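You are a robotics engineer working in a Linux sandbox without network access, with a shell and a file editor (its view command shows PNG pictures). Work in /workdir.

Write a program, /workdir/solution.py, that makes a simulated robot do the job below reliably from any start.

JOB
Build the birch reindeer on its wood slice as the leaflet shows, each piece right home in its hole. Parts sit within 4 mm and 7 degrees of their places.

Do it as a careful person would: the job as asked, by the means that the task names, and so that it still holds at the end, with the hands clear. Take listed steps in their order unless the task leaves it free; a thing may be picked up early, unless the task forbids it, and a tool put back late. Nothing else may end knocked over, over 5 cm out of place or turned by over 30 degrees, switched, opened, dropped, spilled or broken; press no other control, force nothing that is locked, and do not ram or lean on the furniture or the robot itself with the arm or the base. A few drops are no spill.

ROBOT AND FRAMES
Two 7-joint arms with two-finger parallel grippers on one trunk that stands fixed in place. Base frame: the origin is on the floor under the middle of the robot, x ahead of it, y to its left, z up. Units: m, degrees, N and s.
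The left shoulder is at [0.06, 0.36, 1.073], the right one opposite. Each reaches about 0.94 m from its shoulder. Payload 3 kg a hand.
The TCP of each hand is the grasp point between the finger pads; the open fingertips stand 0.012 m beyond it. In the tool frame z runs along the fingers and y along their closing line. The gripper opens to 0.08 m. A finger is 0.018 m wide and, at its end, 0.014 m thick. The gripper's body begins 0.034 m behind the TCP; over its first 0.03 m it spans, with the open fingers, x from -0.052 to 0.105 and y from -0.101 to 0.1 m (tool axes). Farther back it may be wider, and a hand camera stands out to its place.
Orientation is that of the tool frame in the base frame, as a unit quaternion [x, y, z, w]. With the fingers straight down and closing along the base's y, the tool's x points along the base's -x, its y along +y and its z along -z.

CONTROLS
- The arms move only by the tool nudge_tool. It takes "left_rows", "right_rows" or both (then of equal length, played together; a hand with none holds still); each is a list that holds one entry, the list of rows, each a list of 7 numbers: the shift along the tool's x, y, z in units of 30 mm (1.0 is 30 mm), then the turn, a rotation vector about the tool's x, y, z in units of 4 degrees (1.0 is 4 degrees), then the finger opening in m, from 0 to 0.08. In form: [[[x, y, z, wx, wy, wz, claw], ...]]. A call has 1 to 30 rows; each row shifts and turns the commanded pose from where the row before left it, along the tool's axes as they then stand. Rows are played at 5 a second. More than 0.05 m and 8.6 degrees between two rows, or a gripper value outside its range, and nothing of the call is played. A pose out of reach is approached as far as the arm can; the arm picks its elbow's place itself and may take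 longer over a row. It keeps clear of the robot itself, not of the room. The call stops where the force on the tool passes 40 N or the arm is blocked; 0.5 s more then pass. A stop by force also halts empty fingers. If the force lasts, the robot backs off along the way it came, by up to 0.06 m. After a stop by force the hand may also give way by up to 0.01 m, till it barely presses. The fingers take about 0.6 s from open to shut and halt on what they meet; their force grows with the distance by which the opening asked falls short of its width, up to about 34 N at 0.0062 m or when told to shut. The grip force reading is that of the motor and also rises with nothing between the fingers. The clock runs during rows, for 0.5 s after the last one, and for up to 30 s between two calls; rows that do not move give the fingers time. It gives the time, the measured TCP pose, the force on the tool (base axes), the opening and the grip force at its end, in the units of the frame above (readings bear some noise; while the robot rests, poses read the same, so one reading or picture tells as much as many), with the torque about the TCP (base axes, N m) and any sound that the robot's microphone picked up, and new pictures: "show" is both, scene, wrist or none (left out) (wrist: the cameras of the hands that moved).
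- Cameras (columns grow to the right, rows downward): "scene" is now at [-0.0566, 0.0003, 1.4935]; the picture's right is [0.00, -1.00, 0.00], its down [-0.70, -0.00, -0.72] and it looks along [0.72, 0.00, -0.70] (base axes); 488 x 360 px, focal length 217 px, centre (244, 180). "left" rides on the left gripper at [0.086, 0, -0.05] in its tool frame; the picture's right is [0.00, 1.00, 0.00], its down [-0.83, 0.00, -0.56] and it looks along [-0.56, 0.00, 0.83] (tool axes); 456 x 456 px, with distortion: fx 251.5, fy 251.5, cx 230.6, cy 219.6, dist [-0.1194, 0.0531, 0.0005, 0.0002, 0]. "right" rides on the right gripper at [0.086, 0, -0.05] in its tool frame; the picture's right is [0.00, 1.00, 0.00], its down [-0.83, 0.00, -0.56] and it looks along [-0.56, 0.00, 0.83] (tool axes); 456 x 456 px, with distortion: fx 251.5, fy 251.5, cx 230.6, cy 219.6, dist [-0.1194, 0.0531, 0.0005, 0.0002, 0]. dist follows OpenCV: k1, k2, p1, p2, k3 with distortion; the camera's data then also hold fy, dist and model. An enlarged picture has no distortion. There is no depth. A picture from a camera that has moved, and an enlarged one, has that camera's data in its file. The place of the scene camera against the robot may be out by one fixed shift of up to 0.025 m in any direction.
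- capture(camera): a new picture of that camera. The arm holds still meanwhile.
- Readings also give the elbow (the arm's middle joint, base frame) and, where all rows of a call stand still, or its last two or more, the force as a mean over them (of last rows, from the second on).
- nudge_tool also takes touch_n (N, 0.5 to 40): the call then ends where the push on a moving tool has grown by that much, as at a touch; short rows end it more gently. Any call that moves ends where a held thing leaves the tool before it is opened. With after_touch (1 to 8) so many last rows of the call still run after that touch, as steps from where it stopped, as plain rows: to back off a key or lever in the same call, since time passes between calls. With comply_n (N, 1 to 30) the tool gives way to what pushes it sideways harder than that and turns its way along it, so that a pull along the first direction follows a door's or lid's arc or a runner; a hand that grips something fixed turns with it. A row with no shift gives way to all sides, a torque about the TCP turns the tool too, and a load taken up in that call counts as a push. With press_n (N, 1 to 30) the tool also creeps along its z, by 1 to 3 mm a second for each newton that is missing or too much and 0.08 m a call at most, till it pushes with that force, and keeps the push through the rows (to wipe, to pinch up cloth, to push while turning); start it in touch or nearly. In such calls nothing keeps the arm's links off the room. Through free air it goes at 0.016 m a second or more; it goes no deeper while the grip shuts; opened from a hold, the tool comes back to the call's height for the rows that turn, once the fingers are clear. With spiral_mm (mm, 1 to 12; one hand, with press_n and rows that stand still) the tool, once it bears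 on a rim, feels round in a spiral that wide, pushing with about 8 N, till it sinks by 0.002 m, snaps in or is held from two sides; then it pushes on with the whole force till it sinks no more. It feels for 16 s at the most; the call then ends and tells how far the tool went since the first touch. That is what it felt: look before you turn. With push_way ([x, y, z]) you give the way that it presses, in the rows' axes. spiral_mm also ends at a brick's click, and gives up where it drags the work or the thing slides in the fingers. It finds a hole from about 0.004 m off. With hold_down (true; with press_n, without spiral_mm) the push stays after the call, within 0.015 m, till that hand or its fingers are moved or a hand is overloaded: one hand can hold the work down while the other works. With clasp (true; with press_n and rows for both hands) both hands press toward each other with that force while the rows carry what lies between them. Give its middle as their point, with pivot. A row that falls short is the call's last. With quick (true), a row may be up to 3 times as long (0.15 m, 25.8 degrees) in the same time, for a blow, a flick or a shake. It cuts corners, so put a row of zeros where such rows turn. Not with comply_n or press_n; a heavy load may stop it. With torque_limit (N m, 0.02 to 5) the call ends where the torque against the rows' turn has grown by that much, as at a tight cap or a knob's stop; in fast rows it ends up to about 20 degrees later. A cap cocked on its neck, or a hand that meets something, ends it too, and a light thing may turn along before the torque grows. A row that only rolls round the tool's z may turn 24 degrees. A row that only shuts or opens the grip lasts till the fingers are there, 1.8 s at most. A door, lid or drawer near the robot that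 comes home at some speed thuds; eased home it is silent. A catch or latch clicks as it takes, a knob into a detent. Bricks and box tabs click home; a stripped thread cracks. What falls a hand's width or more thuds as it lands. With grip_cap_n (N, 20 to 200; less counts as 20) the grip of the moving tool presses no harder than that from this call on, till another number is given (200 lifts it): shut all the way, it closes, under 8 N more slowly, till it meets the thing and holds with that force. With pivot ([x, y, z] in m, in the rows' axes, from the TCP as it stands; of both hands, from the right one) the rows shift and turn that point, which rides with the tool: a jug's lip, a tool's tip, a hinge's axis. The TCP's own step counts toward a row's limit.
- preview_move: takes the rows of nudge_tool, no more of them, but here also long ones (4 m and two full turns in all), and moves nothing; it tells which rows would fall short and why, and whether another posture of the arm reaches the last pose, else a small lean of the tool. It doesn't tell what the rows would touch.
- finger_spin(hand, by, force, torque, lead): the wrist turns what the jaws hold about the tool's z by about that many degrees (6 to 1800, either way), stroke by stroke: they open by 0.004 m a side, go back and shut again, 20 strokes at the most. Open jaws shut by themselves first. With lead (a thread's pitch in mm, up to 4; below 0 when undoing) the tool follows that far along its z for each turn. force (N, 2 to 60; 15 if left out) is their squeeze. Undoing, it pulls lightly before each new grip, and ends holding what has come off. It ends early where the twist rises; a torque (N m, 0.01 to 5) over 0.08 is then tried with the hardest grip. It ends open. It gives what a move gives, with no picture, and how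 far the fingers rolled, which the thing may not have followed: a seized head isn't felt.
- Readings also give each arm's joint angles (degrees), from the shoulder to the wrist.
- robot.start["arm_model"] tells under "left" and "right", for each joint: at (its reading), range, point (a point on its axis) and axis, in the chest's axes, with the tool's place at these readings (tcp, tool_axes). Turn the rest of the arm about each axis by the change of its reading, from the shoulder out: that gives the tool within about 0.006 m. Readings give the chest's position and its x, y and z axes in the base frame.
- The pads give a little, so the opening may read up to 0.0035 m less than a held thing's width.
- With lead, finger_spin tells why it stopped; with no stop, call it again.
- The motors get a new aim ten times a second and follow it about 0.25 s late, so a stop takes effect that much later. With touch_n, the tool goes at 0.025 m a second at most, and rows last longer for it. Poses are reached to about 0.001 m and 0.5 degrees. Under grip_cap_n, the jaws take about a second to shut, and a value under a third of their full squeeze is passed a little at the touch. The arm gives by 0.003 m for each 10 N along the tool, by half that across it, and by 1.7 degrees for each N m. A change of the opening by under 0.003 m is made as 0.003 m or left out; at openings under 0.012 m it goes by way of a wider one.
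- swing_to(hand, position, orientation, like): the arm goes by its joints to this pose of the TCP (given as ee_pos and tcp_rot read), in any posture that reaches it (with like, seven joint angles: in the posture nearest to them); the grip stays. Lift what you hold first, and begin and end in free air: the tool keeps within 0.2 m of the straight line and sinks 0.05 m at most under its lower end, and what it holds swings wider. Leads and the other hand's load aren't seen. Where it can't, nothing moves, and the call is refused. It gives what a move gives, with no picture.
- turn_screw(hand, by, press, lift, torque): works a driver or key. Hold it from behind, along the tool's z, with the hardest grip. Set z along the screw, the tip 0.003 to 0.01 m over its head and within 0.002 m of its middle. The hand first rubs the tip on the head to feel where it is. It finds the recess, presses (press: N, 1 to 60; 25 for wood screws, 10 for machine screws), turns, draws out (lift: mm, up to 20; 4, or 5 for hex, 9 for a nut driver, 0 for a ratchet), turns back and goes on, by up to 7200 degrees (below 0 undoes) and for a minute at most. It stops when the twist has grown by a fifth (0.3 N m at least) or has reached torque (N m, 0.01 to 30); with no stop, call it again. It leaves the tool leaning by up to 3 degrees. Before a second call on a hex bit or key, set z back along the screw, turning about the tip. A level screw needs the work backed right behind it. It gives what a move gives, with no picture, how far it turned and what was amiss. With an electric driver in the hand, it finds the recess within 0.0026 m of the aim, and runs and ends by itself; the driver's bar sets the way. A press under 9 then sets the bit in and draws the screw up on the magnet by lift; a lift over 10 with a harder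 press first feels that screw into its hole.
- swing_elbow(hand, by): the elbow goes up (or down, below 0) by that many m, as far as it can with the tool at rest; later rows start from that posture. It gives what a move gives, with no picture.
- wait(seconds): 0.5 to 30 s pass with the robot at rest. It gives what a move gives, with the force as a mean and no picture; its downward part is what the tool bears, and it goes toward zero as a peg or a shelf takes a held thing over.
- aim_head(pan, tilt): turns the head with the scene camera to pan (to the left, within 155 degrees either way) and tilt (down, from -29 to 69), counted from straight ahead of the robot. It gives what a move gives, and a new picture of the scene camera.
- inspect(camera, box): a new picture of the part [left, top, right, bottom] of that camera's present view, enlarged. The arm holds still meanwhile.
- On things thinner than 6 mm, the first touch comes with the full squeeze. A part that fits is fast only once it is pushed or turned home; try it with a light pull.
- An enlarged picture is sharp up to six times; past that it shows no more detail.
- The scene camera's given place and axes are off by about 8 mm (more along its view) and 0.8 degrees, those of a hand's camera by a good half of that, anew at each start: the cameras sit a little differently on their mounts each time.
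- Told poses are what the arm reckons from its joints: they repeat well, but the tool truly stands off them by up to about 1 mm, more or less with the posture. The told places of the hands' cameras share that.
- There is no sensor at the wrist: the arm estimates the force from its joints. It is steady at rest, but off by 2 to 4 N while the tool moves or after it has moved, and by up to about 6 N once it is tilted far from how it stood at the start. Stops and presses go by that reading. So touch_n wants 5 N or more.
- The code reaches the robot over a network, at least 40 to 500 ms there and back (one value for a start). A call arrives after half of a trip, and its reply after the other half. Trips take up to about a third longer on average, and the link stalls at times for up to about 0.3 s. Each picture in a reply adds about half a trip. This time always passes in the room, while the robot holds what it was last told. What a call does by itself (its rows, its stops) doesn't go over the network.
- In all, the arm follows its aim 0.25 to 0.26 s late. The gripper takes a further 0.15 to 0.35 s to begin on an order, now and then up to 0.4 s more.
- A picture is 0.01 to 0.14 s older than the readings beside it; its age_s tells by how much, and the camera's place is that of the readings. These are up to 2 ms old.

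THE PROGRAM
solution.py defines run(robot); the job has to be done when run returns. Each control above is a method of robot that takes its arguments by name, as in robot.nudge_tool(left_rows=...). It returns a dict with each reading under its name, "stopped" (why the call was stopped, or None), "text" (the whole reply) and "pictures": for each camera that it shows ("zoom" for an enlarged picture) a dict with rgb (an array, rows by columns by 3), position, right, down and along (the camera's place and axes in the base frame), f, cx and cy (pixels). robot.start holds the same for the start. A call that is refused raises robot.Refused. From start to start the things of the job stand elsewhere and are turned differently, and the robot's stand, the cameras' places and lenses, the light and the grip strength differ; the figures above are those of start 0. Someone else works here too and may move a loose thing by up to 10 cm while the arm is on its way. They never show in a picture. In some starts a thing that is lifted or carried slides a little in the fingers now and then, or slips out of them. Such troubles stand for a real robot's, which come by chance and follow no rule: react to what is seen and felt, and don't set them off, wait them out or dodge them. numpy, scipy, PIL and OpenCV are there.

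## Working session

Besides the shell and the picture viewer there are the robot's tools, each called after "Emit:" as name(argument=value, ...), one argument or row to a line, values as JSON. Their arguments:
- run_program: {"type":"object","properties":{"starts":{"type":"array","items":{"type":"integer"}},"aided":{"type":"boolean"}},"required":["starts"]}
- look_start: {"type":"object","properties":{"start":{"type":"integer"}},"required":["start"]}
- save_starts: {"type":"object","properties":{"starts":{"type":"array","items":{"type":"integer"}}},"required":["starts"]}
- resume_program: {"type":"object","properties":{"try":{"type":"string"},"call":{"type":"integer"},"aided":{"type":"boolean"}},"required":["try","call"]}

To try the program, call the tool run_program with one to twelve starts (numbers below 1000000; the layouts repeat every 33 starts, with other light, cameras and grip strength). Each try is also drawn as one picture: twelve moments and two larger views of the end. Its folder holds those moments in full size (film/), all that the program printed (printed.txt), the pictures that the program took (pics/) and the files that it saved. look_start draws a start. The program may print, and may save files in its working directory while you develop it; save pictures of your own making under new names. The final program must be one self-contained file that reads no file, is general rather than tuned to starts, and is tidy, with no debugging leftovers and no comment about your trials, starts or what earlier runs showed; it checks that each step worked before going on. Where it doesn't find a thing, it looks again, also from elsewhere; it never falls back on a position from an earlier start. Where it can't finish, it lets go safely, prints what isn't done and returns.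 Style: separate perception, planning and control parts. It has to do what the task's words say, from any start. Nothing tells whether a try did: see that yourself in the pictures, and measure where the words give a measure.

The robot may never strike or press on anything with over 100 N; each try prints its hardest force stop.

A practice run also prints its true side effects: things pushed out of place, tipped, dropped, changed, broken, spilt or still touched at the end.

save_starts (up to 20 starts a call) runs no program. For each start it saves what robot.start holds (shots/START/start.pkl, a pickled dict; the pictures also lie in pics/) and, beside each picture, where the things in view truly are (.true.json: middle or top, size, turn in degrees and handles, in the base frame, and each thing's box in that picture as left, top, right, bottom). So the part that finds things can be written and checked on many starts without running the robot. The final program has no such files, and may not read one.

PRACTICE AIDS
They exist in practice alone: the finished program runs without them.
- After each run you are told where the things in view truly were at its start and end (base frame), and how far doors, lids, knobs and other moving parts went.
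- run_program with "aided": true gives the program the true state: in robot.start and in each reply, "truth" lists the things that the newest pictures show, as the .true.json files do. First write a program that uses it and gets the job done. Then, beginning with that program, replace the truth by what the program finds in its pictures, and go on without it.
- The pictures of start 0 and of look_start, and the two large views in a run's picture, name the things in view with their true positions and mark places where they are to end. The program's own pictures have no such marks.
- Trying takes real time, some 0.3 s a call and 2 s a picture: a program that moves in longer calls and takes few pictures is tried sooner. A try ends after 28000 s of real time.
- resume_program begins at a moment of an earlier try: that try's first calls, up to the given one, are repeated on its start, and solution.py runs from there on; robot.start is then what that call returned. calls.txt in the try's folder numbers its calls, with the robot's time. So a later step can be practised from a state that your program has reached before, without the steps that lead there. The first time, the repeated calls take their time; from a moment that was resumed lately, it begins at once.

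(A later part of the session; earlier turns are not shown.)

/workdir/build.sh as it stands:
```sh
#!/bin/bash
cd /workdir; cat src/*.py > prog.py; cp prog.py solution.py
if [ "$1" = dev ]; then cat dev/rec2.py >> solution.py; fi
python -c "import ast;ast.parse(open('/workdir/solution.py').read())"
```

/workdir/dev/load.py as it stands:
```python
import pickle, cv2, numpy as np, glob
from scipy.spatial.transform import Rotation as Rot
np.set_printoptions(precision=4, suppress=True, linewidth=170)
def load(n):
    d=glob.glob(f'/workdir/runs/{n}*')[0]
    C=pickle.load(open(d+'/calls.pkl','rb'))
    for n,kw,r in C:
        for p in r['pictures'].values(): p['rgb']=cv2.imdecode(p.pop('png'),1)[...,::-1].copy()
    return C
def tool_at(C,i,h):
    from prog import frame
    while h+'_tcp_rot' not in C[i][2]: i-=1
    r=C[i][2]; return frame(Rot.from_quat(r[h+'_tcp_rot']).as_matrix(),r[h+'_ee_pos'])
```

```bash
cd /workdir && python dev/near.py 031_start105 842 1101 | cut -c1-190 | head -150
```

```text
559 850.0 swing l [0.68 0.38 1.06] [  -8    8    0  114   37   53 -109] {}
560 852.9 swing l [0.5  0.5  1.06] [-15 -14  -3 136   0  58 -18] {}
561 854.3 nudge l [0.5  0.5  1.06] [-15 -14  -3 136  -1  58 -17] {}
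562 855.5 nudge r [0.74 0.04 1.01] [ 34  46  -1  60 -16  69  36] {}
563 856.4 nudge r [0.74 0.04 1.03] [ 34  46  -1  58 -16  70  35] {}
564 858.9 swing r [ 0.8  -0.11  1.02] [ 14  33   4  86  16  38 -39] {}
565 860.7 nudge r [ 0.8  -0.11  0.9 ] [ 13  44   7  88  18  26 -43] {}
567 861.7 nudge r [ 0.8  -0.11  0.9 ] [ 13  43   7  88  18  26 -43] {}
568 862.9 swing r [ 0.85 -0.16  0.9 ] [  9  50   5  75  20  34 -48] {}
569 864.4 nudge r [ 0.85 -0.16  0.83] [  9  58   6  72  20  29 -50] {'P-body@9': 10, 'P-tail@9': 25}
571 867.4 nudge r [ 0.85 -0.16  0.83] [  8  58   6  72  20  30 -50] {'P-body@0': 10, 'P-tail@0': 25}
572 870.2 nudge r [ 0.87 -0.14  0.78] [ 10  69   6  59  18  31 -48] {'P-body@9': 10, 'C-antler block@9': 18, 'F-nose@9': 6, 'P-clutter@9': 10}
573 871.2 nudge r [ 0.87 -0.14  0.78] [ 10  70   6  57  18  32 -48] {'P-body@0': 10, 'C-antler block@9': 14, 'F-nose@8': 6, 'P-clutter@9': 7}
574 872.0 nudge r [ 0.87 -0.14  0.78] [ 10  71   6  56  18  32 -47] {'P-body@9': 10, 'arm7-tail@9': 24, 'C-antler block@9': 11, 'F-nose@9': 6, 'P-clutter@9': 4}
575 873.2 nudge r [ 0.87 -0.14  0.78] [ 10  71   6  56  18  32 -47] {'P-body@0': 10, 'arm7-tail@0': 24, 'C-antler block@0': 11, 'F-nose@0': -1, 'P-clutter@0': 4}
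576 874.9 nudge r [ 0.87 -0.14  0.81] [ 10  67   6  60  18  33 -47] {'P-body@0': 10, 'arm7-tail@0': 24, 'C-antler block@0': 11, 'F-nose@0': -1, 'P-clutter@0': 4}
577 878.3 nudge r [ 0.87 -0.14  1.09] [ 11  47   2  54  16  58 -38] {'P-body@0': 10, 'P-clutter@0': 14}
578 879.8 swing r [ 0.74 -0.01  1.05] [ 32  38  -2  70 -14  66 -55] {}
579 881.3 swing r [0.61 0.06 1.07] [ 50  29  -3  85 -46  75 -71] {}
580 884.9 nudge r [0.61 0.06 0.78] [ 50  54  -4  84 -52  58 -53] {}
582 886.3 nudge r [0.61 0.06 0.77] [ 48  54  -3  85 -51  55 -54] {}
583 887.1 nudge r [0.61 0.06 0.76] [ 48  55  -3  84 -51  54 -54] {}
584 887.9 nudge r [0.61 0.06 0.76] [ 48  55  -3  84 -51  54 -54] {}
585 889.1 nudge r [0.61 0.06 0.76] [ 48  55  -3  84 -51  54 -53] {}
586 890.0 nudge r [0.61 0.06 0.76] [ 48  55  -3  84 -51  54 -53] {}
587 892.8 nudge r [0.58 0.09 0.8 ] [ 50  50  -1  86 -49  59 -54] {}
588 895.1 nudge r [0.58 0.09 0.98] [ 49  33   1  88 -45  70 -65] {}
589 896.5 swing r [ 0.64 -0.15  1.02] [ 28  17  -1 104 -29  66 -50] {}
590 897.9 swing r [ 0.6  -0.35  1.05] [ 15   2 -11 120 -14  62 -34] {}
591 899.7 swing r [ 0.5  -0.5   1.06] [-19 -14   0 136   0  58 -18] {}
592 901.1 nudge r [ 0.5  -0.5   1.06] [-18 -14   0 136   0  58 -18] {}
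593 902.5 nudge r [ 0.5  -0.5   1.06] [-18 -14   0 136   0  58 -18] {}
594 903.8 nudge l [0.5  0.5  1.06] [-15 -14  -3 136  -1  58 -17] {}
595 905.4 swing l [0.62 0.33 0.98] [ -4   7   6 127   5  39 -25] {}
596 906.9 swing l [0.64 0.11 0.86] [ 20  27   3 119  12  21 -34] {}
597 908.4 nudge l [0.64 0.11 0.84] [ 20  30   4 118  13  18 -34] {}
599 909.5 swing l [0.6  0.07 0.81] [ 25  32   4 122  12  12 -29] {}
600 910.9 nudge l [0.6  0.07 0.81] [ 25  31   4 122  13  13 -29] {}
602 914.3 nudge l [0.6  0.07 0.81] [ 23  31   5 122  13  12 -31] {}
603 917.0 nudge l [0.61 0.06 0.77] [ 24  40   5 117  13   9 -31] {}
604 918.0 nudge l [0.61 0.06 0.76] [ 24  41   5 116  12   9 -31] {}
605 918.8 nudge l [0.61 0.06 0.76] [ 24  41   5 116  12   9 -31] {}
606 920.0 nudge l [0.61 0.06 0.76] [ 24  41   5 116  12   8 -31] {}
607 921.6 nudge l [0.61 0.06 0.79] [ 24  37   5 118  12  11 -30] {}
608 923.8 nudge l [0.61 0.06 0.95] [ 25  17   3 120   9  28 -26] {}
609 926.6 swing l [0.72 0.13 0.97] [  4  38   6  84  45  72 -95] {}
610 928.9 nudge l [0.72 0.13 0.87] [   4   47    7   84   46   66 -101] {}
611 931.7 swing r [ 0.59 -0.36  1.03] [  0   0   3 126 -17  56   6] {}
612 933.1 swing r [ 0.62 -0.16  0.99] [ 28  14  -2 115 -34  54  30] {}
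613 934.5 swing r [0.56 0.07 0.93] [ 52  28  -4 105 -51  51  53] {}
614 935.9 nudge r [0.56 0.07 0.93] [ 52  27  -4 106 -51  51  53] {}
617 939.4 swing r [ 0.62 -0.26  1.01] [ 17   7  -2 121 -25  54  17] {}
618 941.4 swing r [ 0.5  -0.5   1.06] [-18 -14   0 136   0  58 -18] {}
619 943.5 nudge r [ 0.5  -0.5   1.06] [-18 -14   0 136   0  58 -18] {}
620 944.5 swing l [0.72 0.13 0.87] [   4   48    6   81   48   69 -108] {}
621 945.9 nudge l [0.72 0.13 0.87] [   4   48    6   81   48   69 -107] {}
622 948.1 swing r [ 0.59 -0.36  1.03] [  1   0   3 126 -17  56   6] {}
623 949.6 swing r [ 0.62 -0.16  0.99] [ 28  14  -2 115 -34  53  29] {}
624 951.0 swing r [0.56 0.07 0.93] [ 52  28  -4 105 -51  51  53] {}
625 952.4 nudge r [0.56 0.07 0.93] [ 52  28  -4 105 -51  51  53] {}
628 954.7 nudge l [0.73 0.13 0.89] [   4   49    6   75   44   76 -104] {}
629 956.3 nudge l [0.73 0.11 0.9 ] [   5   50    6   74   44   75 -102] {}
630 957.0 nudge l [0.73 0.1  0.9 ] [   6   50    6   74   44   75 -102] {'F-head@9': 22}
631 957.8 nudge l [0.73 0.1  0.9 ] [   6   50    6   74   44   75 -102] {'F-head@0': 22}
632 958.8 nudge l [0.73 0.1  0.9 ] [   6   50    7   74   44   75 -102] {'F-head@9': 20}
633 959.6 nudge l [0.73 0.1  0.9 ] [   6   50    7   73   44   75 -101] {'F-head@9': 19}
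634 960.5 nudge l [0.73 0.11 0.9 ] [   5   50    6   74   44   75 -102] {'F-head@0': 19}
635 961.3 nudge l [0.73 0.1  0.9 ] [   5   50    7   74   44   75 -102] {'F-head@9': 23}
636 962.1 nudge l [0.73 0.1  0.9 ] [   5   50    7   74   44   75 -102] {'F-head@9': 23}
637 962.9 nudge l [0.73 0.1  0.9 ] [   6   50    7   74   44   75 -102] {'F-head@9': 20}
638 963.9 nudge l [0.73 0.1  0.9 ] [   6   50    7   74   44   75 -101] {'F-head@9': 19}
639 965.5 nudge l [0.73 0.09 0.9 ] [   6   50    7   73   44   75 -101] {'F-head@9': 13}
642 969.8 nudge l [0.73 0.13 0.89] [   3   50    6   75   44   76 -104] {'F-head@0': 13}
643 971.6 swing r [ 0.62 -0.27  1.01] [ 19   7  -4 121 -25  54  17] {}
644 974.1 swing r [ 0.5  -0.5   1.06] [-18 -14   0 135   0  58 -18] {}
645 976.3 nudge r [ 0.5  -0.5   1.06] [-18 -14   0 135   0  58 -18] {}
646 977.3 swing l [0.72 0.12 0.88] [   6   48    5   78   41   71 -102] {}
647 978.6 nudge l [0.72 0.12 0.88] [   6   48    5   78   41   71 -102] {}
648 981.0 swing r [ 0.63 -0.21  1.03] [  0   3  12 128  39  35 -26] {}
649 982.8 swing r [0.57 0.03 0.94] [ 36  20   6 120  79  11 -35] {}
650 984.2 nudge r [0.57 0.03 0.94] [ 36  20   6 120  79  11 -35] {}
653 988.8 nudge l [0.73 0.13 0.89] [   4   49    7   75   42   75 -104] {}
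654 990.4 nudge l [0.73 0.11 0.9 ] [   5   50    7   74   42   75 -102] {'F-head@9': 24}
655 991.2 nudge l [0.73 0.1  0.9 ] [   5   50    7   74   42   75 -102] {'F-head@9': 23}
656 992.0 nudge l [0.73 0.1  0.9 ] [   5   50    7   74   42   75 -102] {'F-head@9': 21}
657 992.7 nudge l [0.73 0.1  0.9 ] [   5   50    7   74   42   75 -102] {'F-head@9': 20}
658 993.5 nudge l [0.73 0.1  0.9 ] [   5   50    7   74   42   74 -102] {'F-head@9': 18}
659 995.3 nudge l [0.73 0.09 0.9 ] [   6   50    8   73   42   74 -101] {'F-head@9': 11}
662 999.3 nudge l [0.73 0.13 0.89] [   3   49    7   76   42   75 -104] {'F-head@0': 11}
663 1001.9 swing r [ 0.63 -0.21  1.03] [ 12   3   0 128  40  35 -27] {}
664 1004.3 swing r [ 0.5  -0.5   1.06] [-16 -14  -2 136   0  58 -18] {}
665 1005.7 nudge r [ 0.5  -0.5   1.06] [-16 -14  -2 136   0  58 -18] {}
666 1007.3 nudge l [0.73 0.13 0.98] [  2  43   8  75  41  80 -99] {}
667 1008.2 swing l [0.72 0.11 0.96] [  8  42   4  76  40  78 -96] {}
668 1010.2 nudge l [0.72 0.11 0.88] [   8   49    5   76   40   72 -100] {'F-head@4': 22}
669 1012.6 swing r [ 0.62 -0.22  1.02] [  2   2   9 129  40  35 -27] {}
670 1014.5 swing r [0.57 0.01 0.94] [ 35  18   5 122  80  12 -36] {}
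671 1015.9 nudge r [0.57 0.01 0.94] [ 35  18   6 122  80  12 -36] {}
674 1019.2 nudge l [0.73 0.11 0.9 ] [   6   47    6   78   43   70 -103] {}
675 1020.0 nudge l [0.73 0.11 0.9 ] [   6   47    6   78   43   70 -103] {}
676 1020.8 nudge l [0.73 0.11 0.9 ] [   6   47    6   78   43   70 -103] {'F-head@9': 24}
677 1021.6 nudge l [0.73 0.1  0.9 ] [   6   47    6   78   43   70 -103] {'F-head@9': 23}
678 1022.4 nudge l [0.73 0.1  0.9 ] [   6   47    6   78   43   70 -103] {'F-head@9': 21}
679 1023.1 nudge l [0.73 0.1  0.9 ] [   6   47    6   78   43   70 -102] {'F-head@9': 20}
680 1024.7 nudge l [0.73 0.1  0.9 ] [   7   47    7   77   43   70 -102] {'F-head@9': 14}
683 1027.3 nudge l [0.73 0.11 0.9 ] [   6   47    6   78   43   70 -103] {'F-head@0': 14}
684 1029.9 swing r [ 0.62 -0.22  1.03] [ 12   2  -1 129  40  35 -27] {}
685 1031.8 swing r [ 0.5  -0.5   1.06] [-18 -14   0 136   0  58 -18] {}
686 1033.9 nudge r [ 0.5  -0.5   1.06] [-18 -14   0 136   0  58 -18] {}
687 1035.3 nudge l [0.73 0.11 0.97] [  5  41   7  78  41  75 -99] {}
688 1036.2 swing l [0.72 0.12 0.97] [  6  40   4  79  42  78 -98] {}
689 1038.1 nudge l [0.72 0.12 0.88] [   6   48    5   79   43   71 -104] {}
690 1040.4 swing r [ 0.59 -0.36  1.03] [  2   0   2 126 -17  56   6] {}
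691 1042.0 swing r [ 0.62 -0.16  0.99] [ 28  13  -2 116 -34  54  30] {}
692 1043.4 swing r [0.56 0.07 0.94] [ 51  26  -4 106 -51  51  53] {}
693 1044.8 nudge r [0.56 0.07 0.94] [ 51  26  -4 106 -51  51  53] {}
696 1047.0 nudge l [0.73 0.13 0.89] [   4   49    6   75   43   76 -106] {}
697 1048.6 nudge l [0.73 0.11 0.9 ] [   5   50    7   74   43   75 -104] {'F-head@9': 25}
698 1049.4 nudge l [0.73 0.1  0.9 ] [   5   50    7   74   43   75 -104] {'F-head@9': 22}
699 1050.2 nudge l [0.73 0.1  0.9 ] [   5   50    7   74   43   75 -104] {'F-head@9': 20}
700 1050.9 nudge l [0.73 0.1  0.9 ] [   5   50    7   74   43   75 -104] {'F-head@0': 20}
701 1051.7 nudge l [0.73 0.1  0.9 ] [   5   50    7   74   43   75 -103] {'F-head@9': 18}
702 1053.5 nudge l [0.73 0.09 0.9 ] [   6   50    7   74   43   74 -103] {'F-head@9': 12}
705 1057.5 nudge l [0.73 0.13 0.89] [   5   49    5   75   44   76 -106] {'F-head@0': 12}
706 1059.4 swing r [ 0.61 -0.27  1.01] [ 17   6  -3 121 -25  54  17] {}
707 1061.1 swing r [ 0.5  -0.51  1.06] [-19 -14   0 136   0  58 -18] {}
708 1062.5 nudge r [ 0.5  -0.5   1.06] [-19 -14   0 135   0  58 -18] {}
709 1064.1 nudge l [0.73 0.13 0.98] [   4   43    6   75   43   81 -101] {}
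710 1065.1 swing l [0.72 0.11 0.97] [  7  42   5  76  40  78 -97] {}
711 1067.1 nudge l [0.72 0.11 0.88] [   7   49    6   77   41   72 -102] {'F-head@4': 23}
712 1069.7 swing r [ 0.61 -0.27  1.01] [ 16   6  -2 122 -26  54  18] {}
713 1072.2 swing r [0.56 0.05 0.94] [ 50  24  -4 109 -52  50  53] {}
714 1074.3 nudge r [0.56 0.05 0.94] [ 50  24  -4 109 -52  50  53] {}
717 1076.5 nudge l [0.73 0.11 0.9 ] [   4   50    7   74   42   75 -104] {}
718 1077.5 nudge l [0.73 0.11 0.9 ] [   5   50    7   74   42   75 -103] {}
719 1078.3 nudge l [0.73 0.11 0.9 ] [   6   50    6   74   44   75 -104] {'F-head@9': 23}
720 1079.1 nudge l [0.73 0.1  0.9 ] [   6   50    6   74   44   75 -104] {'F-head@9': 21}
721 1079.8 nudge l [0.73 0.1  0.9 ] [   6   50    6   74   44   75 -103] {'F-head@9': 19}
722 1080.6 nudge l [0.73 0.1  0.9 ] [   6   50    6   74   44   75 -103] {'F-head@9': 18}
723 1082.4 nudge l [0.73 0.09 0.9 ] [   7   50    6   73   44   75 -103] {'F-head@9': 11}
726 1085.3 nudge l [0.73 0.11 0.9 ] [   6   50    6   74   43   76 -104] {'F-head@0': 11}
727 1087.9 nudge l [0.73 0.11 1.1 ] [  3  39   8  66  41  90 -90] {}
728 1089.7 swing l [0.61 0.08 1.1 ] [  8  15   6 101  46  79 -97] {}
729 1092.3 nudge l [0.6  0.06 0.97] [  12   25    5  104   49   73 -105] {}
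730 1097.9 nudge l [0.6  0.06 1.06] [ 11  19   5 101  48  79 -98] {}
731 1098.7 swing l [0.62 0.09 1.06] [  9  21   4  98  47  82 -99] {}
```

View /workdir/runs/031_start105/film.png

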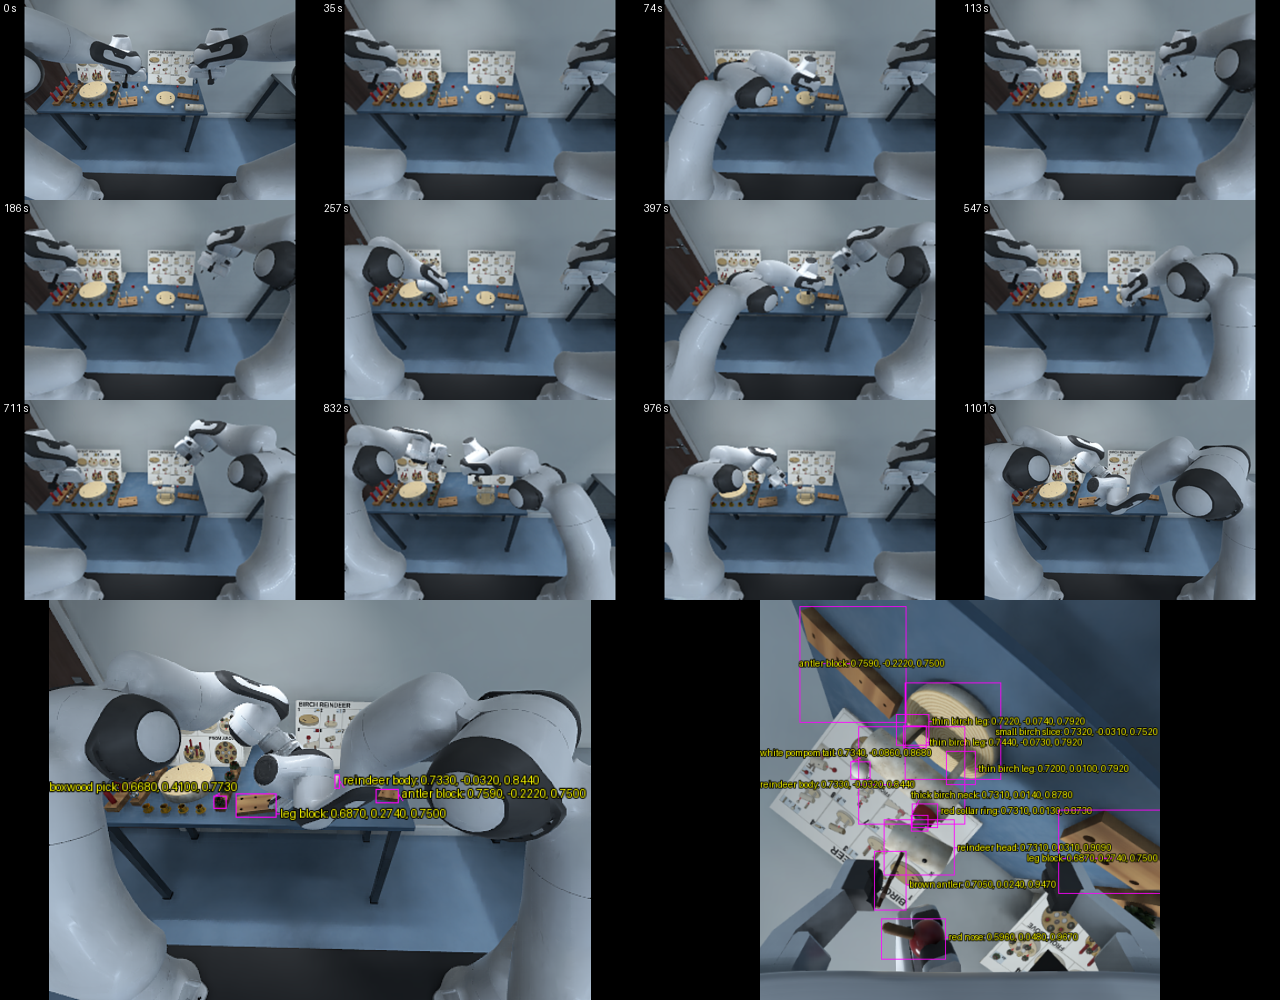

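```bash
cd /workdir && awk '$1>=905 && $1<=1101' runs/031_start105/log.txt | grep -v "measure #" | cut -c1-170 | head -90
```

```text
 918.8 home_in miss [0.23 0.55 0.49] 0.38 
 920.0 take width 18.3 
 921.6 -- S25 call 607 put_in nose
 921.6 plan_peek [ -7.43  24.87 -29.18] tilt 46 
 935.9 line_up eye-tip [-256.  -56.   75.] arm err [ 0.3 -0.1  0.8] load [3.63 0.05 5.64] 
 943.5 plan_peek [ -6.48  24.43 -29.7 ] tilt 49 
 952.4 line_up eye-tip [-256.  -54.   74.] arm err [0.3 0.4 0.4] load [3.61 0.48 5.85] 
 959.6 home_in miss [ 0.72  0.29 -0.21] 0.13 
 963.9 home_in miss [-0.38 -0.51 -0.01] 0.13 
 965.5 glide at [-0.2 -6.7  0.9] lag [-0.2 -0.7  0.2] F [1.4, -0.2, 1.4] w 18.3 
 965.5 line_up eye-tip [-260.  -22.   43.] arm err [0.3 0.4 0.4] load [3.83 0.63 5.74] 
 965.5 has_entered False [2.03 0.26 0.71] 
 969.8 slide_in False 
 976.3 plan_peek [ -7.4   27.06 -26.99] tilt 43 
 984.2 line_up eye-tip [-248.  -81.   74.] arm err [0.6 0.  0.9] load [3.75 0.51 5.38] (3.2s)
 993.5 home_in miss [-0.35 -0.23  0.44] 0.19 
 995.3 glide at [-0.1 -6.4  0.8] lag [-0.2  0.2 -0.4] F [0.4, -1.4, 1.3] w 18.3 
 995.3 line_up eye-tip [-254.  -50.   49.] arm err [0.6 0.  0.9] load [3.91 0.8  5.68] 
 995.3 has_entered False [2.65 0.49 1.06] 
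 999.3 slide_in False 
1005.7 plan_peek [ -7.25  11.47 -24.96] tilt 42 
1015.9 line_up eye-tip [-247.  -79.   75.] arm err [ 0.2 -0.5  0.7] load [3.69 0.66 6.64] (1.9s)
1023.1 home_in miss [0.04 0.06 0.42] 0.03 
1024.7 glide at [ 0.2 -6.1  0.8] lag [ 0.2  0.4 -0.2] F [0.3, -2.3, 0.9] w 18.3 
1024.7 line_up eye-tip [-254.  -66.   51.] arm err [ 0.2 -0.5  0.7] load [3.92 0.83 6.68] 
1024.7 has_entered False [ 1.46 -1.18  0.62] 
1027.3 slide_in False 
1033.9 plan_peek [ -7.75  26.71 -27.17] tilt 45 
1044.8 line_up eye-tip [-255.  -55.   74.] arm err [0.3 0.3 0.9] load [3.68 0.71 5.63] 
1051.7 home_in miss [ 0.11  0.42 -0.34] 0.04 
1053.5 glide at [-0.1 -6.4  0.8] lag [-0.  -0.2 -0.1] F [-1.2, -0.9, 0.7] w 18.3 
1053.5 line_up eye-tip [-262.  -24.   48.] arm err [0.3 0.3 0.9] load [4.01 1.05 6.42] 
1053.5 has_entered False [ 2.27  0.03 -0.11] 
1057.5 slide_in False 
1062.5 plan_peek [ -7.27  11.01 -25.07] tilt 44 
1074.3 line_up eye-tip [-255.  -54.   75.] arm err [0.1 0.4 1. ] load [3.81 0.82 6.22] 
1080.6 home_in miss [ 0.09 -0.33 -0.31] 0.21 
1082.4 glide at [-0.  -6.6  0.6] lag [-0.2  0.2 -0.4] F [-0.9, -0.7, 0.6] w 18.3 
1082.4 line_up eye-tip [-262.  -39.   51.] arm err [0.1 0.4 1. ] load [3.96 0.85 5.37] 
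1082.4 has_entered False [2.12 0.06 0.86] 
1085.3 slide_in False 
1085.3 >> Setback: the nose does not go into its hole.
1085.3 -- S26 call 726 take_stock
1092.3 plan_review [array([-0.17, -0.18,  0.25]), array([ 0.15, -0.03,  0.35])] (1.7s)
1092.3 >> Setback: the slice and what stands on it are not to be seen where they were.
1092.3 -- S27 call 729 take_stock
```

```bash
cd /workdir && cat dev/lineup.py | head -40; awk '$1>=945 && $1<=996' runs/031_start105/log.txt | grep  "measure #" | cut -c1-170 | head -40
```

```text
"""lineup.py run S pic[e] ...: replays line_up on recorded pictures (e: with the known error); draws the fits."""
import sys,time; sys.path.insert(0,'/workdir/dev'); sys.path.insert(0,'/workdir')
import state, solution as S, numpy as np
from load import load, tool_at
from solution import *
from builtins import print
np.set_printoptions(precision=2)
run=sys.argv[1]; C=load(run); b=state.builder(run,int(sys.argv[2])); w=b.world; hand=b.holder; wit=w.other(hand); seat=b.open_seats[0]; T=[]
for a in sys.argv[3:]:
    p=int(a.rstrip('e')); pics={hand:p,wit:p+1}
    for h in w.hands:
        h.tool=tool_at(C,p,h.name); j=p
        while h.name+'_width' not in C[j][2]: j-=1
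        h.opening=C[j][2][h.name+'_width']
    def close_up(h,*a):
        z=C[pics[h]][2]['pictures']['zoom']; solids=h.solids(h.tool)[:-1]+w.other(h).solids(w.other(h).tool)
        return View(z['rgb'].astype('f4'),z['f'],np.array([z['cx'],z['cy']])-.5,h.tool,h.mount,solids)
    b.rig.close_up=close_up; m0=w.place_of(seat).mouth; n=len(LOG)
    e=b.line_up(hand,seat,wit,e if a[-1]=='e' else None); pl=w.place_of(seat)
    print('\n'.join(l[:120] for l in LOG[n:-1]))
    print(a,'err',e*1e3,'tip in tool',hand.load.tip*1e3,'mouth',pl.mouth*1e3,'offset',(hand.held.tip-pl.mouth)@pl.pose[:3,:3]*1e3)
    g=joined(w.guides(seat))
    for v in (close_up(hand),close_up(wit).shifted(e)):
        c,d=v.project((hand.held.tip+pl.mouth)/2); r=min(228,(0.022+0.5*np.linalg.norm(hand.held.tip-pl.mouth))*v.focal/d); k=520/(2*r)
        A=np.array([[k,0,260-k*c[0]],[0,k,260-k*c[1]]]); im=cv2.warpAffine(np.clip(v.image*1.3,0,255).astype('u1')[...,::-1],A,(520,520),flags=cv2.INTER_CUBIC)
        for t,bl in ((hand.held,w.blockers()),(g,w.blockers(w.guides(seat))+hand.held.solids)):
            for q in v.project(EdgeFinder(v,bl).visible_edge(t.kind,t.pose)[:,0])[0]@A[:,:2].T+A[:,2]: cv2.circle(im,tuple(int(c*4) for c in q),4,(0,255,0),-1,cv2.LINE_AA,2)
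        T.append(im)
cv2.imwrite('/tmp/w.png',np.vstack([np.hstack(T[0::2]),np.hstack(T[1::2])]))
 952.4 measure #117 head WOBBLE x1 sup 0.90 n39 d [ 0.2 -0.3 -0.1] [ 0.2 -0.1  0.4] 
 952.4 measure #118 head ? x1 sup 0.90 n90 d [ 0.   0.4 -1.4] [ 2.7 -1.4  1.1] 
 952.4 measure #119 nose ROLLED x2 sup 0.63 n103 d [-0.4 -0.1  0.3] [-0.7 -0.9 -1. ] 
 952.4 measure #120 nose ROLLED x2 sup 0.65 n103 d [ 0.  0. -0.] [-0.6  0.  -0.9] 
 965.5 measure #121 head WOBBLE x2 sup 0.77 n115 d [-5.5  0.9 -0.2] [-1.4 -3.8 -0.4] 
 965.5 measure #122 nose ROLLED x2 sup 0.78 n87 d [ 0.1 -0.2  0.1] [ 0.4 -1.1  0.7] 
 984.2 measure #123 head WOBBLE x1 sup 0.91 n41 d [ 5.1  0.2 -1. ] [ 0.   2.6 -0.4] 
 984.2 measure #124 head ? x1 sup 0.88 n118 d [ 0.   0.3 -0.1] [0.6 1.3 0.6] 
 984.2 measure #125 nose ROLLED x2 sup 0.58 n103 d [ 0.3  0.2 -0.3] [-0.4  0.2 -0.7] 
 984.2 measure #126 nose SLID x2 sup 0.58 n103 d [ 0.3  0.2 -0.3] [-0.4  0.2 -0.6] 
 984.2 measure #127 nose SLID x2 sup 0.58 n103 d [-1.4  0.2 -0.8] [ -0.6 -14.7  -0.5] 
 984.2 measure #128 nose SLID x2 sup 0.61 n103 d [1.9 0.2 0.7] [-0.1 14.8 -0.6] 
 984.2 measure #129 nose SLID x2 sup 0.38 n105 d [-4.6  0.2  0.2] [ 0.5 -5.2  0.4] 
 984.2 measure #130 nose SLID x2 sup 0.33 n102 d [3.1 0.2 2. ] [ 0.1 11.4 -0.3] 
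 984.2 measure #131 nose SLID x2 sup 0.34 n117 d [-4.8  0.1 -0.6] [ 2.9 -3.4  0.8] 
 984.2 measure #132 nose SLID x2 sup 0.36 n134 d [2.5 0.1 4.7] [-0.6 -2.7  2. ] 
 984.2 measure #133 nose ROLLED x2 sup 0.59 n103 d [ 0.  0. -0.] [-0.2  0.  -0.2] 
 984.2 measure #134 nose SLID x2 sup 0.59 n103 d [ 0.  0. -0.] [-0.1  0.  -0.2] 
 984.2 measure #135 nose SLID x2 sup 0.58 n103 d [-1.7  0.  -0.4] [ -0.4 -14.9  -0. ] 
 984.2 measure #136 nose SLID x2 sup 0.59 n103 d [1.5 0.  0.8] [ 0.2 14.8 -0.3] 
 984.2 measure #137 nose SLID x2 sup 0.36 n106 d [-4.7 -0.1  0.6] [ 0.7 -4.6  0.5] 
 984.2 measure #138 nose SLID x2 sup 0.33 n102 d [2.6 0.  2.1] [ 0.1 10.9 -0.3] 
 984.2 measure #139 nose SLID x2 sup 0.37 n119 d [-4.9  0.  -0.1] [-1.5 -2.5 -0.3] 
 984.2 measure #140 nose SLID x2 sup 0.37 n128 d [ 2.5 -0.   4.3] [0.1 5.5 0. ] 
 995.3 measure #141 head WOBBLE x2 sup 0.86 n111 d [-6.  -0.1 -0.1] [-0.3 -4.7  0.4] 
 995.3 measure #142 nose ROLLED x2 sup 0.73 n77 d [-0.3 -0.3  0.3] [ 0.1 -1.2  0.3] 
```

```bash
cd /workdir && export OMP_NUM_THREADS=1 && python dev/lineup.py 031_start105 25 626 640e 651 660e 2>&1 | grep -v "measure #" | tail
```

```text
626 err [0.23 0.71 0.33] tip in tool [-24.93   0.85  21.43] mouth [730.53  66.94 900.85] offset [24.62  5.93 31.39]
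640e err [0.23 0.71 0.33] tip in tool [-24.54   0.53  21.1 ] mouth [730.21  61.86 904.07] offset [1.63 3.2  0.81]
651 err [0.37 0.51 0.67] tip in tool [-25.14   0.29  21.28] mouth [730.03  66.73 900.79] offset [18.47  9.81 29.01]
660e err [0.37 0.51 0.67] tip in tool [-25.36  -0.07  21.51] mouth [730.24  61.21 904.62] offset [1.98 4.93 0.22]
```

View /tmp/w.png

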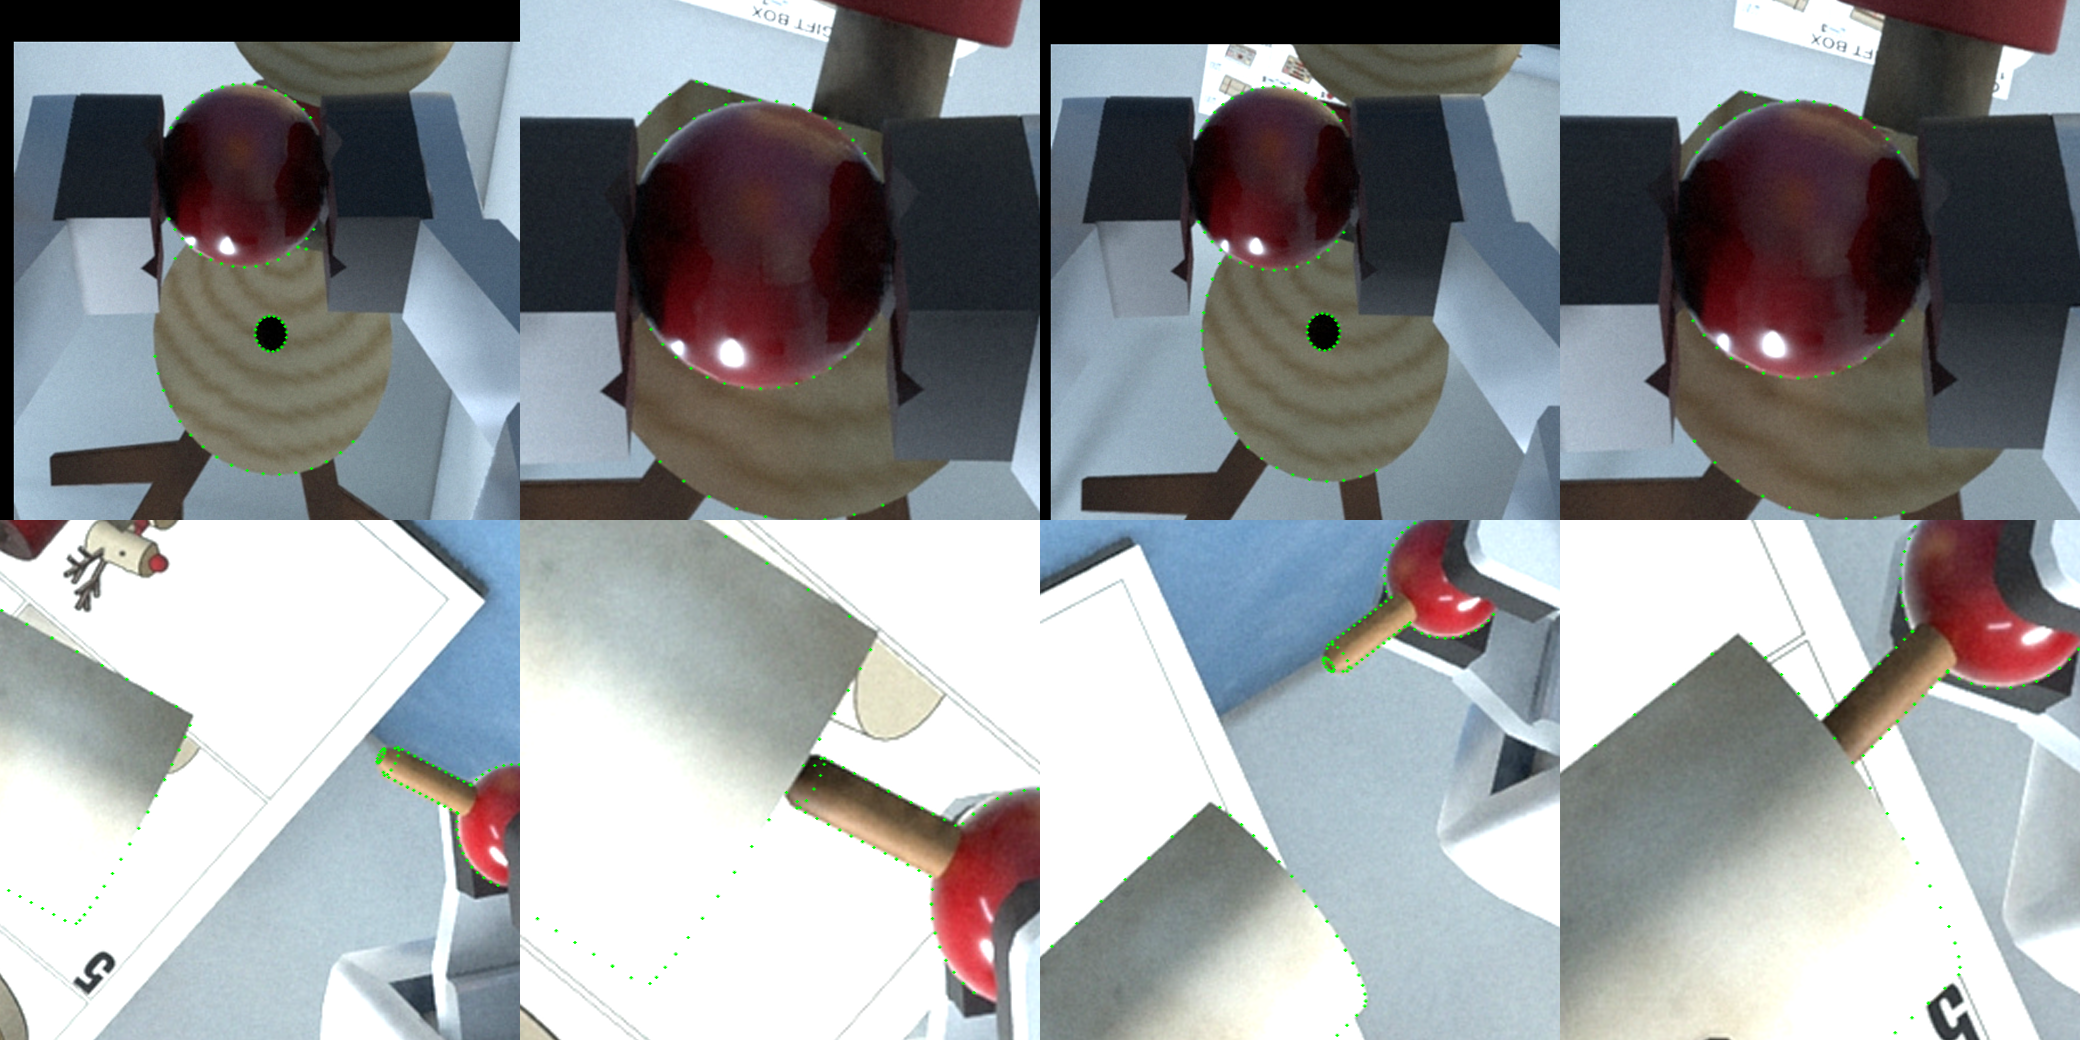

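```bash
cd /workdir && export OMP_NUM_THREADS=1 && python dev/lineup.py 031_start105 25 626 640e 2>&1 | tail -20; cat dev/load.py; cat dev/state.py; sed -n 1,30p dev/vmeas.py
```

```text
   0.0 measure #0 head WOBBLE x1 sup 0.87 n41 d [ 0.5 -0.3  0.5] [ 0.3 -0.4 -0.1] 
   0.0 measure #1 head ? x1 sup 0.91 n89 d [-0.5  0.5 -0.5] [ 1.5 -0.2  1.1] 
   0.0 measure #2 nose ROLLED x2 sup 0.58 n105 d [-1.4  0.3 -0.2] [-0.4  0.4 -0.7] 
   0.0 measure #3 nose SLID x2 sup 0.57 n101 d [ 0.  -0.2 -0.9] [ 0.3 -0.3  0.4] 
   0.0 measure #4 nose SLID x2 sup 0.56 n103 d [-2.2  0.3 -1.4] [  0.1 -14.2  -0. ] 
   0.0 measure #5 nose SLID x2 sup 0.56 n103 d [0.9 0.3 0.3] [-0.1 15.4 -0.2] 
   0.0 measure #6 nose SLID x2 sup 0.37 n105 d [-7.7  0.1  1.4] [ 0.1 -5.8  0.1] 
   0.0 measure #7 nose SLID x2 sup 0.35 n117 d [3.  0.3 1.1] [ 0.  -1.   0.4] 
   0.0 measure #8 nose SLID x2 sup 0.39 n114 d [-5.7  0.2 -0.9] [ 1.6 -9.6  0.6] 
   0.0 measure #9 nose SLID x2 sup 0.38 n130 d [4.2 0.3 2.7] [-0.   2.6  0.1] 
   0.0 measure #10 nose ROLLED x2 sup 0.64 n103 d [ 0.5  0.  -0.4] [-0.1  0.1 -0.1] 
626 err [0.23 0.71 0.33] tip in tool [-24.93   0.85  21.43] mouth [730.53  66.94 900.85] offset [24.62  5.93 31.39]
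   0.0 measure #11 head WOBBLE x2 sup 0.75 n114 d [-5.5  0.8 -0.2] [-1.3 -3.9 -0.4] 
   0.0 measure #12 nose ROLLED x2 sup 0.80 n88 d [ 0.5 -0.2 -0.2] [ 0.1 -0.3  0.2] 
640e err [0.23 0.71 0.33] tip in tool [-24.54   0.53  21.1 ] mouth [730.21  61.86 904.07] offset [1.63 3.2  0.81]
import pickle, cv2, numpy as np, glob
from scipy.spatial.transform import Rotation as Rot
np.set_printoptions(precision=4, suppress=True, linewidth=170)
def load(n):
    d=glob.glob(f'/workdir/runs/{n}*')[0]
    C=pickle.load(open(d+'/calls.pkl','rb'))
    for n,kw,r in C:
        for p in r['pictures'].values(): p['rgb']=cv2.imdecode(p.pop('png'),1)[...,::-1].copy()
    return C
def tool_at(C,i,h):
    from prog import frame
    while h+'_tcp_rot' not in C[i][2]: i-=1
    r=C[i][2]; return frame(Rot.from_quat(r[h+'_tcp_rot']).as_matrix(),r[h+'_ee_pos'])
"""state.py run S: builds solution.py so that it resumes from that snapshot; builder(run,S) restores it offline."""
import sys,glob,pickle,base64,zlib,os; sys.path.insert(0,'.'); sys.path.insert(0,'dev')
import numpy as np
def state(run,k):
    d=glob.glob(f'runs/{run}*')[0]; st=pickle.load(open(d+'/calls.pkl','rb'))[0][2]
    for o in sorted(glob.glob('runs/*_'+d.split('_')[-1]+'/states.pkl')):
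        if 'left' not in st['pictures'] or 'right' not in st['pictures']: st=pickle.load(open(o.replace('states','calls'),'rb'))[0][2]
    st={**st,'pictures':{c:dict(f=p['f'],cx=p['cx'],cy=p['cy'],rgb=range(456)) for c,p in st['pictures'].items()}} if st['pictures'] else st
    return st,pickle.load(open(d+'/states.pkl','rb'))[k]
def builder(run,k):
    import solution as S
    st,s=state(run,k)
    class R: start=st; Refused=Exception
    S.RESUME=None; S.REC=S.Rec.__new__(S.Rec); S.REC.t=0; S.REC.calls=[]; b=S.Builder(R); S.restore(b,s); return b
if __name__=='__main__':
    st,s=state(sys.argv[1],int(sys.argv[2])); os.system('./build.sh dev')
    open('solution.py','a').write(f"import base64,zlib\nRESUME = pickle.loads(zlib.decompress(base64.b64decode({base64.b64encode(zlib.compress(pickle.dumps((st,s))))!r})))\n"+''.join(open(f).read() for f in sys.argv[3:]))
    print('resume at call',s['call'],s['why'])
"""vmeas.py run size idx...: pictures of measurements with the fitted edges."""
import sys,glob; sys.path.insert(0,'dev'); sys.path.insert(0,'.')
from load import *
def tiles(run,size,ids,dots=True):
    C=load(run); M,_=pickle.load(open(glob.glob(f'runs/{run}*')[0]+'/meas.pkl','rb')); out=[]
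    for i in ids:
        for v in M[i]['views']:
            im=C[v['pic']][2]['pictures']['zoom']['rgb'][...,::-1]; k=size/len(im); im=cv2.resize(im,(size,size),interpolation=cv2.INTER_CUBIC)
            if dots:
                for p in (v['dots']+.5)*k-.5: cv2.circle(im,tuple(int(c*4) for c in p),4,(0,255,0),-1,cv2.LINE_AA,2)
            cv2.putText(im,f"#{i} {M[i]['name']} {M[i]['support']:.2f} p{v['pic']}",(3,14),0,0.45,(0,255,255),1,cv2.LINE_AA); out.append(im)
    return out
def save(T,cols):
    T=T+[T[0]*0]*(-len(T)%cols); cv2.imwrite('/tmp/w.png',np.vstack([np.hstack(T[i:i+cols]) for i in range(0,len(T),cols)]))
if __name__=='__main__':
    size=int(sys.argv[2]); T=tiles(sys.argv[1],size,map(int,sys.argv[3:])); save(T,min(len(T),1600//size))
```

```bash
cd /workdir && awk '$1>=1027 && $1<=1190' runs/031_start115/log.txt | grep -v "SLID" | cut -c1-230 | head -60; python dev/near.py 031_start115 1060 1100 | cut -c1-200
```

```text
1045.1 measure #120 antler STANDING x2 sup 0.68 n343 d [ 0.3 -0.7  1.8] [ 0.4 -0.2 -0.6] 
1045.1 measure #121 antler STANDING x2 sup 0.42 n451 d [ 2.5 -1.2 -1. ] [ 0.2 -0.7 -0.9] 
1051.4 home_in miss [ 0.25 -0.27 -0.07] 0.33 
1052.6 take width 3.2 
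1054.2 -- S28 call 678 pass_on
1074.3 measure #122 antler LOAD x1 sup 0.58 n63 d [ 0.6  0.1 -1.1] [ 0.2 -1.2  0.6] 
1074.3 measure #130 antler PASSING x1 sup 0.67 n223 d [-2.1 -0.7  1.7] [-0.  -0.6  0.5] 
1079.5    !! 691 ["stopped in row 5 (right hand): the force on the tool changed by as much as was asked (hand on the other arm); the commanded pose now lies on the row's line, as far along as the tool got"]
1080.5 >> Setback: the right hand was stopped: stopped in row 5 (right hand): the force on the tool changed by as much as was asked (hand on the other arm); the commanded pose now lies on the row's line, as far along as the tool g
1080.5 -- S29 call 692 take_stock
1088.4 >> Setback: the left hand cannot reach where it has to go.
1088.4 -- S30 call 696 take_stock
1088.4 >> Setback: the left hand cannot reach where it has to go.
1088.4 -- S31 call 696 take_stock
1090.2 -- S32 call 697 put_down
1097.5 >> Setback: a move of the left hand was refused: it found no way there; nothing moved.
1097.5 -- S33 call 701 take_stock
1097.5 -- S34 call 701 put_down
1103.2 measure #131 antler LOAD x1 sup 0.67 n108 d [1.1 0.2 0.5] [ 0.1  1.3 -0.3] 
1106.3 home_in miss [-0.09  0.19 -0.64] 0.28 
1109.9 glide at [  0.   -0.8 -14.6] lag [-0.3 -0.4  4.3] F [1.1, -1.7, 6.1] w 3.2 
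1173.8 find slice[807 136 764]-90 
1173.8 plan_review [array([-0.25, -0.09,  0.25]), array([0.05, 0.22, 0.29])] (2.1s)
1181.7 measure #132 slice GUIDE x1 sup 0.80 n292 d [ 0.9 -0.7  0.2] [-0.3 -0.2 -0.3] 
1189.2 measure #133 slice GUIDE x1 sup 0.85 n230 d [-1.3  0.2 -0.2] [ 0.1  0.2 -0. ] 
1189.2 measure #134 antler SEATED x2 sup 0.20 n402 d [-1.8  1.6 -0.6] [-2.1 -0.7 12.4] 
1189.2 measure #135 leg SEATED x2 sup 0.63 n14 d [-0.1 -0.  -0. ] [ 0.1 -0.2  0. ] 
1189.2 check leg proud 0.0 twist 0.0 
1189.2 measure #136 leg SEATED x2 sup 0.76 n46 d [-0.2  0.8  0. ] [ 0.1 -0.4  0. ] 
1189.2 check leg proud 0.1 twist 0.0 
1189.2 measure #137 leg SEATED x2 sup 0.63 n35 d [-0.3  0.  -0. ] [-0.1 -0.2 -0. ] 
1189.2 check leg proud 0.1 twist -0.0 
1189.2 measure #138 leg SEATED x2 sup 0.53 n66 d [ 0.2 -0.3  0. ] [-0.5  0.2 -0. ] 
1189.2 check leg proud 0.4 twist -0.0 
1189.2 measure #139 body SEATED x2 sup 0.92 n236 d [-0.1  0.  -0. ] [-0.   0.1 -0. ] 
1189.2 check body proud 1.0 twist 0.1 
1189.2 measure #140 tail SEATED x2 sup 0.74 n96 d [-0.3  0.3  0.1] [-0. -0.  0.] 
1189.2 check tail proud 0.8 twist 0.0 
1189.2 measure #141 collar SEATED x2 sup 0.80 n153 d [0.1 0.1 0.2] [0.8 0.8 0. ] 
1189.2 check collar proud 0.2 twist 0.0 
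1189.2 measure #142 head WOBBLE x2 sup 0.81 n401 d [ 1.2  1.7 -0.7] [-1.1  0.2  0. ] 
1189.2 check head proud 0.7 twist 0.2 
1189.2 measure #143 antler SEATED x2 sup 0.63 n502 d [-0.9  0.6  0.4] [ 0.3 -1.1  1. ] 
1189.2 check antler proud 0.4 twist 0.4 
1189.2 find antler block[745 -56 760]-174 leg block[669 415 760]91 nose[704 257 766]0 antler[894 536 760]-165 (4.4s)
1189.2 -- S35 call 760 add antler
1189.2 plan_rescue antler NONE (1.6s)
1189.2 plan_fetch antler NONE (1.8s)
1189.2 >> Setback: no way was found to bring the antler to its place.
1189.2 -- S36 call 760 take_stock
680 1060.3 swing l [0.66 0.1  0.95] [ 28  36  -2  82  -7  80 -24] {}
681 1062.9 swing l [0.5  0.08 1.07] [ 11  29   3  94  50 120  42] {}
682 1065.1 nudge l [0.5  0.08 0.96] [ 12  38   3  95  47 113  34] {}
683 1066.7 nudge r [ 0.5  -0.5   1.06] [-19 -14   1 136   0  58 -18] {}
684 1067.6 nudge r [ 0.5  -0.5   1.06] [-19 -14   1 136   0  58 -18] {}
685 1069.5 swing r [ 0.57 -0.23  1.06] [ 13  -6   1 127  -2  54   0] {}
686 1071.9 swing r [0.47 0.06 1.06] [ 28   2  18 120  -5  49  20] {}
687 1074.3 nudge r [0.47 0.06 1.01] [ 29   7  18 123  -8  41  22] {}
690 1077.8 nudge r [0.48 0.07 1.02] [29 24 18 93 -3 80 17] {}
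691 1079.5 nudge r [0.48 0.07 1.01] [29 22 18 96 -3 76 17] {}
692 1080.5 nudge r [0.49 0.08 1.01] [29 27 18 88 -3 86 18] {}
693 1082.1 nudge r [0.49 0.08 1.14] [ 30  26  19  71  -2 104  18] {}
694 1084.4 swing r [ 0.59 -0.23  1.16] [ 8  4  6 99  2 87 -2] {}
695 1086.0 swing r [ 0.5  -0.5   1.14] [-17 -17  -1 127   0  71 -18] {}
696 1088.4 nudge r [ 0.5  -0.5   1.06] [-17 -14  -1 135   0  58 -18] {}
697 1090.2 nudge r [ 0.5  -0.5   1.06] [-17 -14  -1 136   0  58 -18] {}
698 1092.1 nudge l [0.52 0.1  1.05] [  6  36   5  90  53 125  43] {}
699 1094.8 swing l [0.62 0.04 0.97] [ 23  39   3  75  14  90 -41] {}
700 1095.8 nudge l [0.62 0.04 0.98] [ 23  39   3  74  13  92 -41] {}
701 1097.5 nudge l [0.62 0.04 1.09] [ 22  37   4  60  14 106 -37] {}
702 1099.5 swing l [ 0.72 -0.02  0.98] [ 30  49   2  57  -7  77 -79] {}
```

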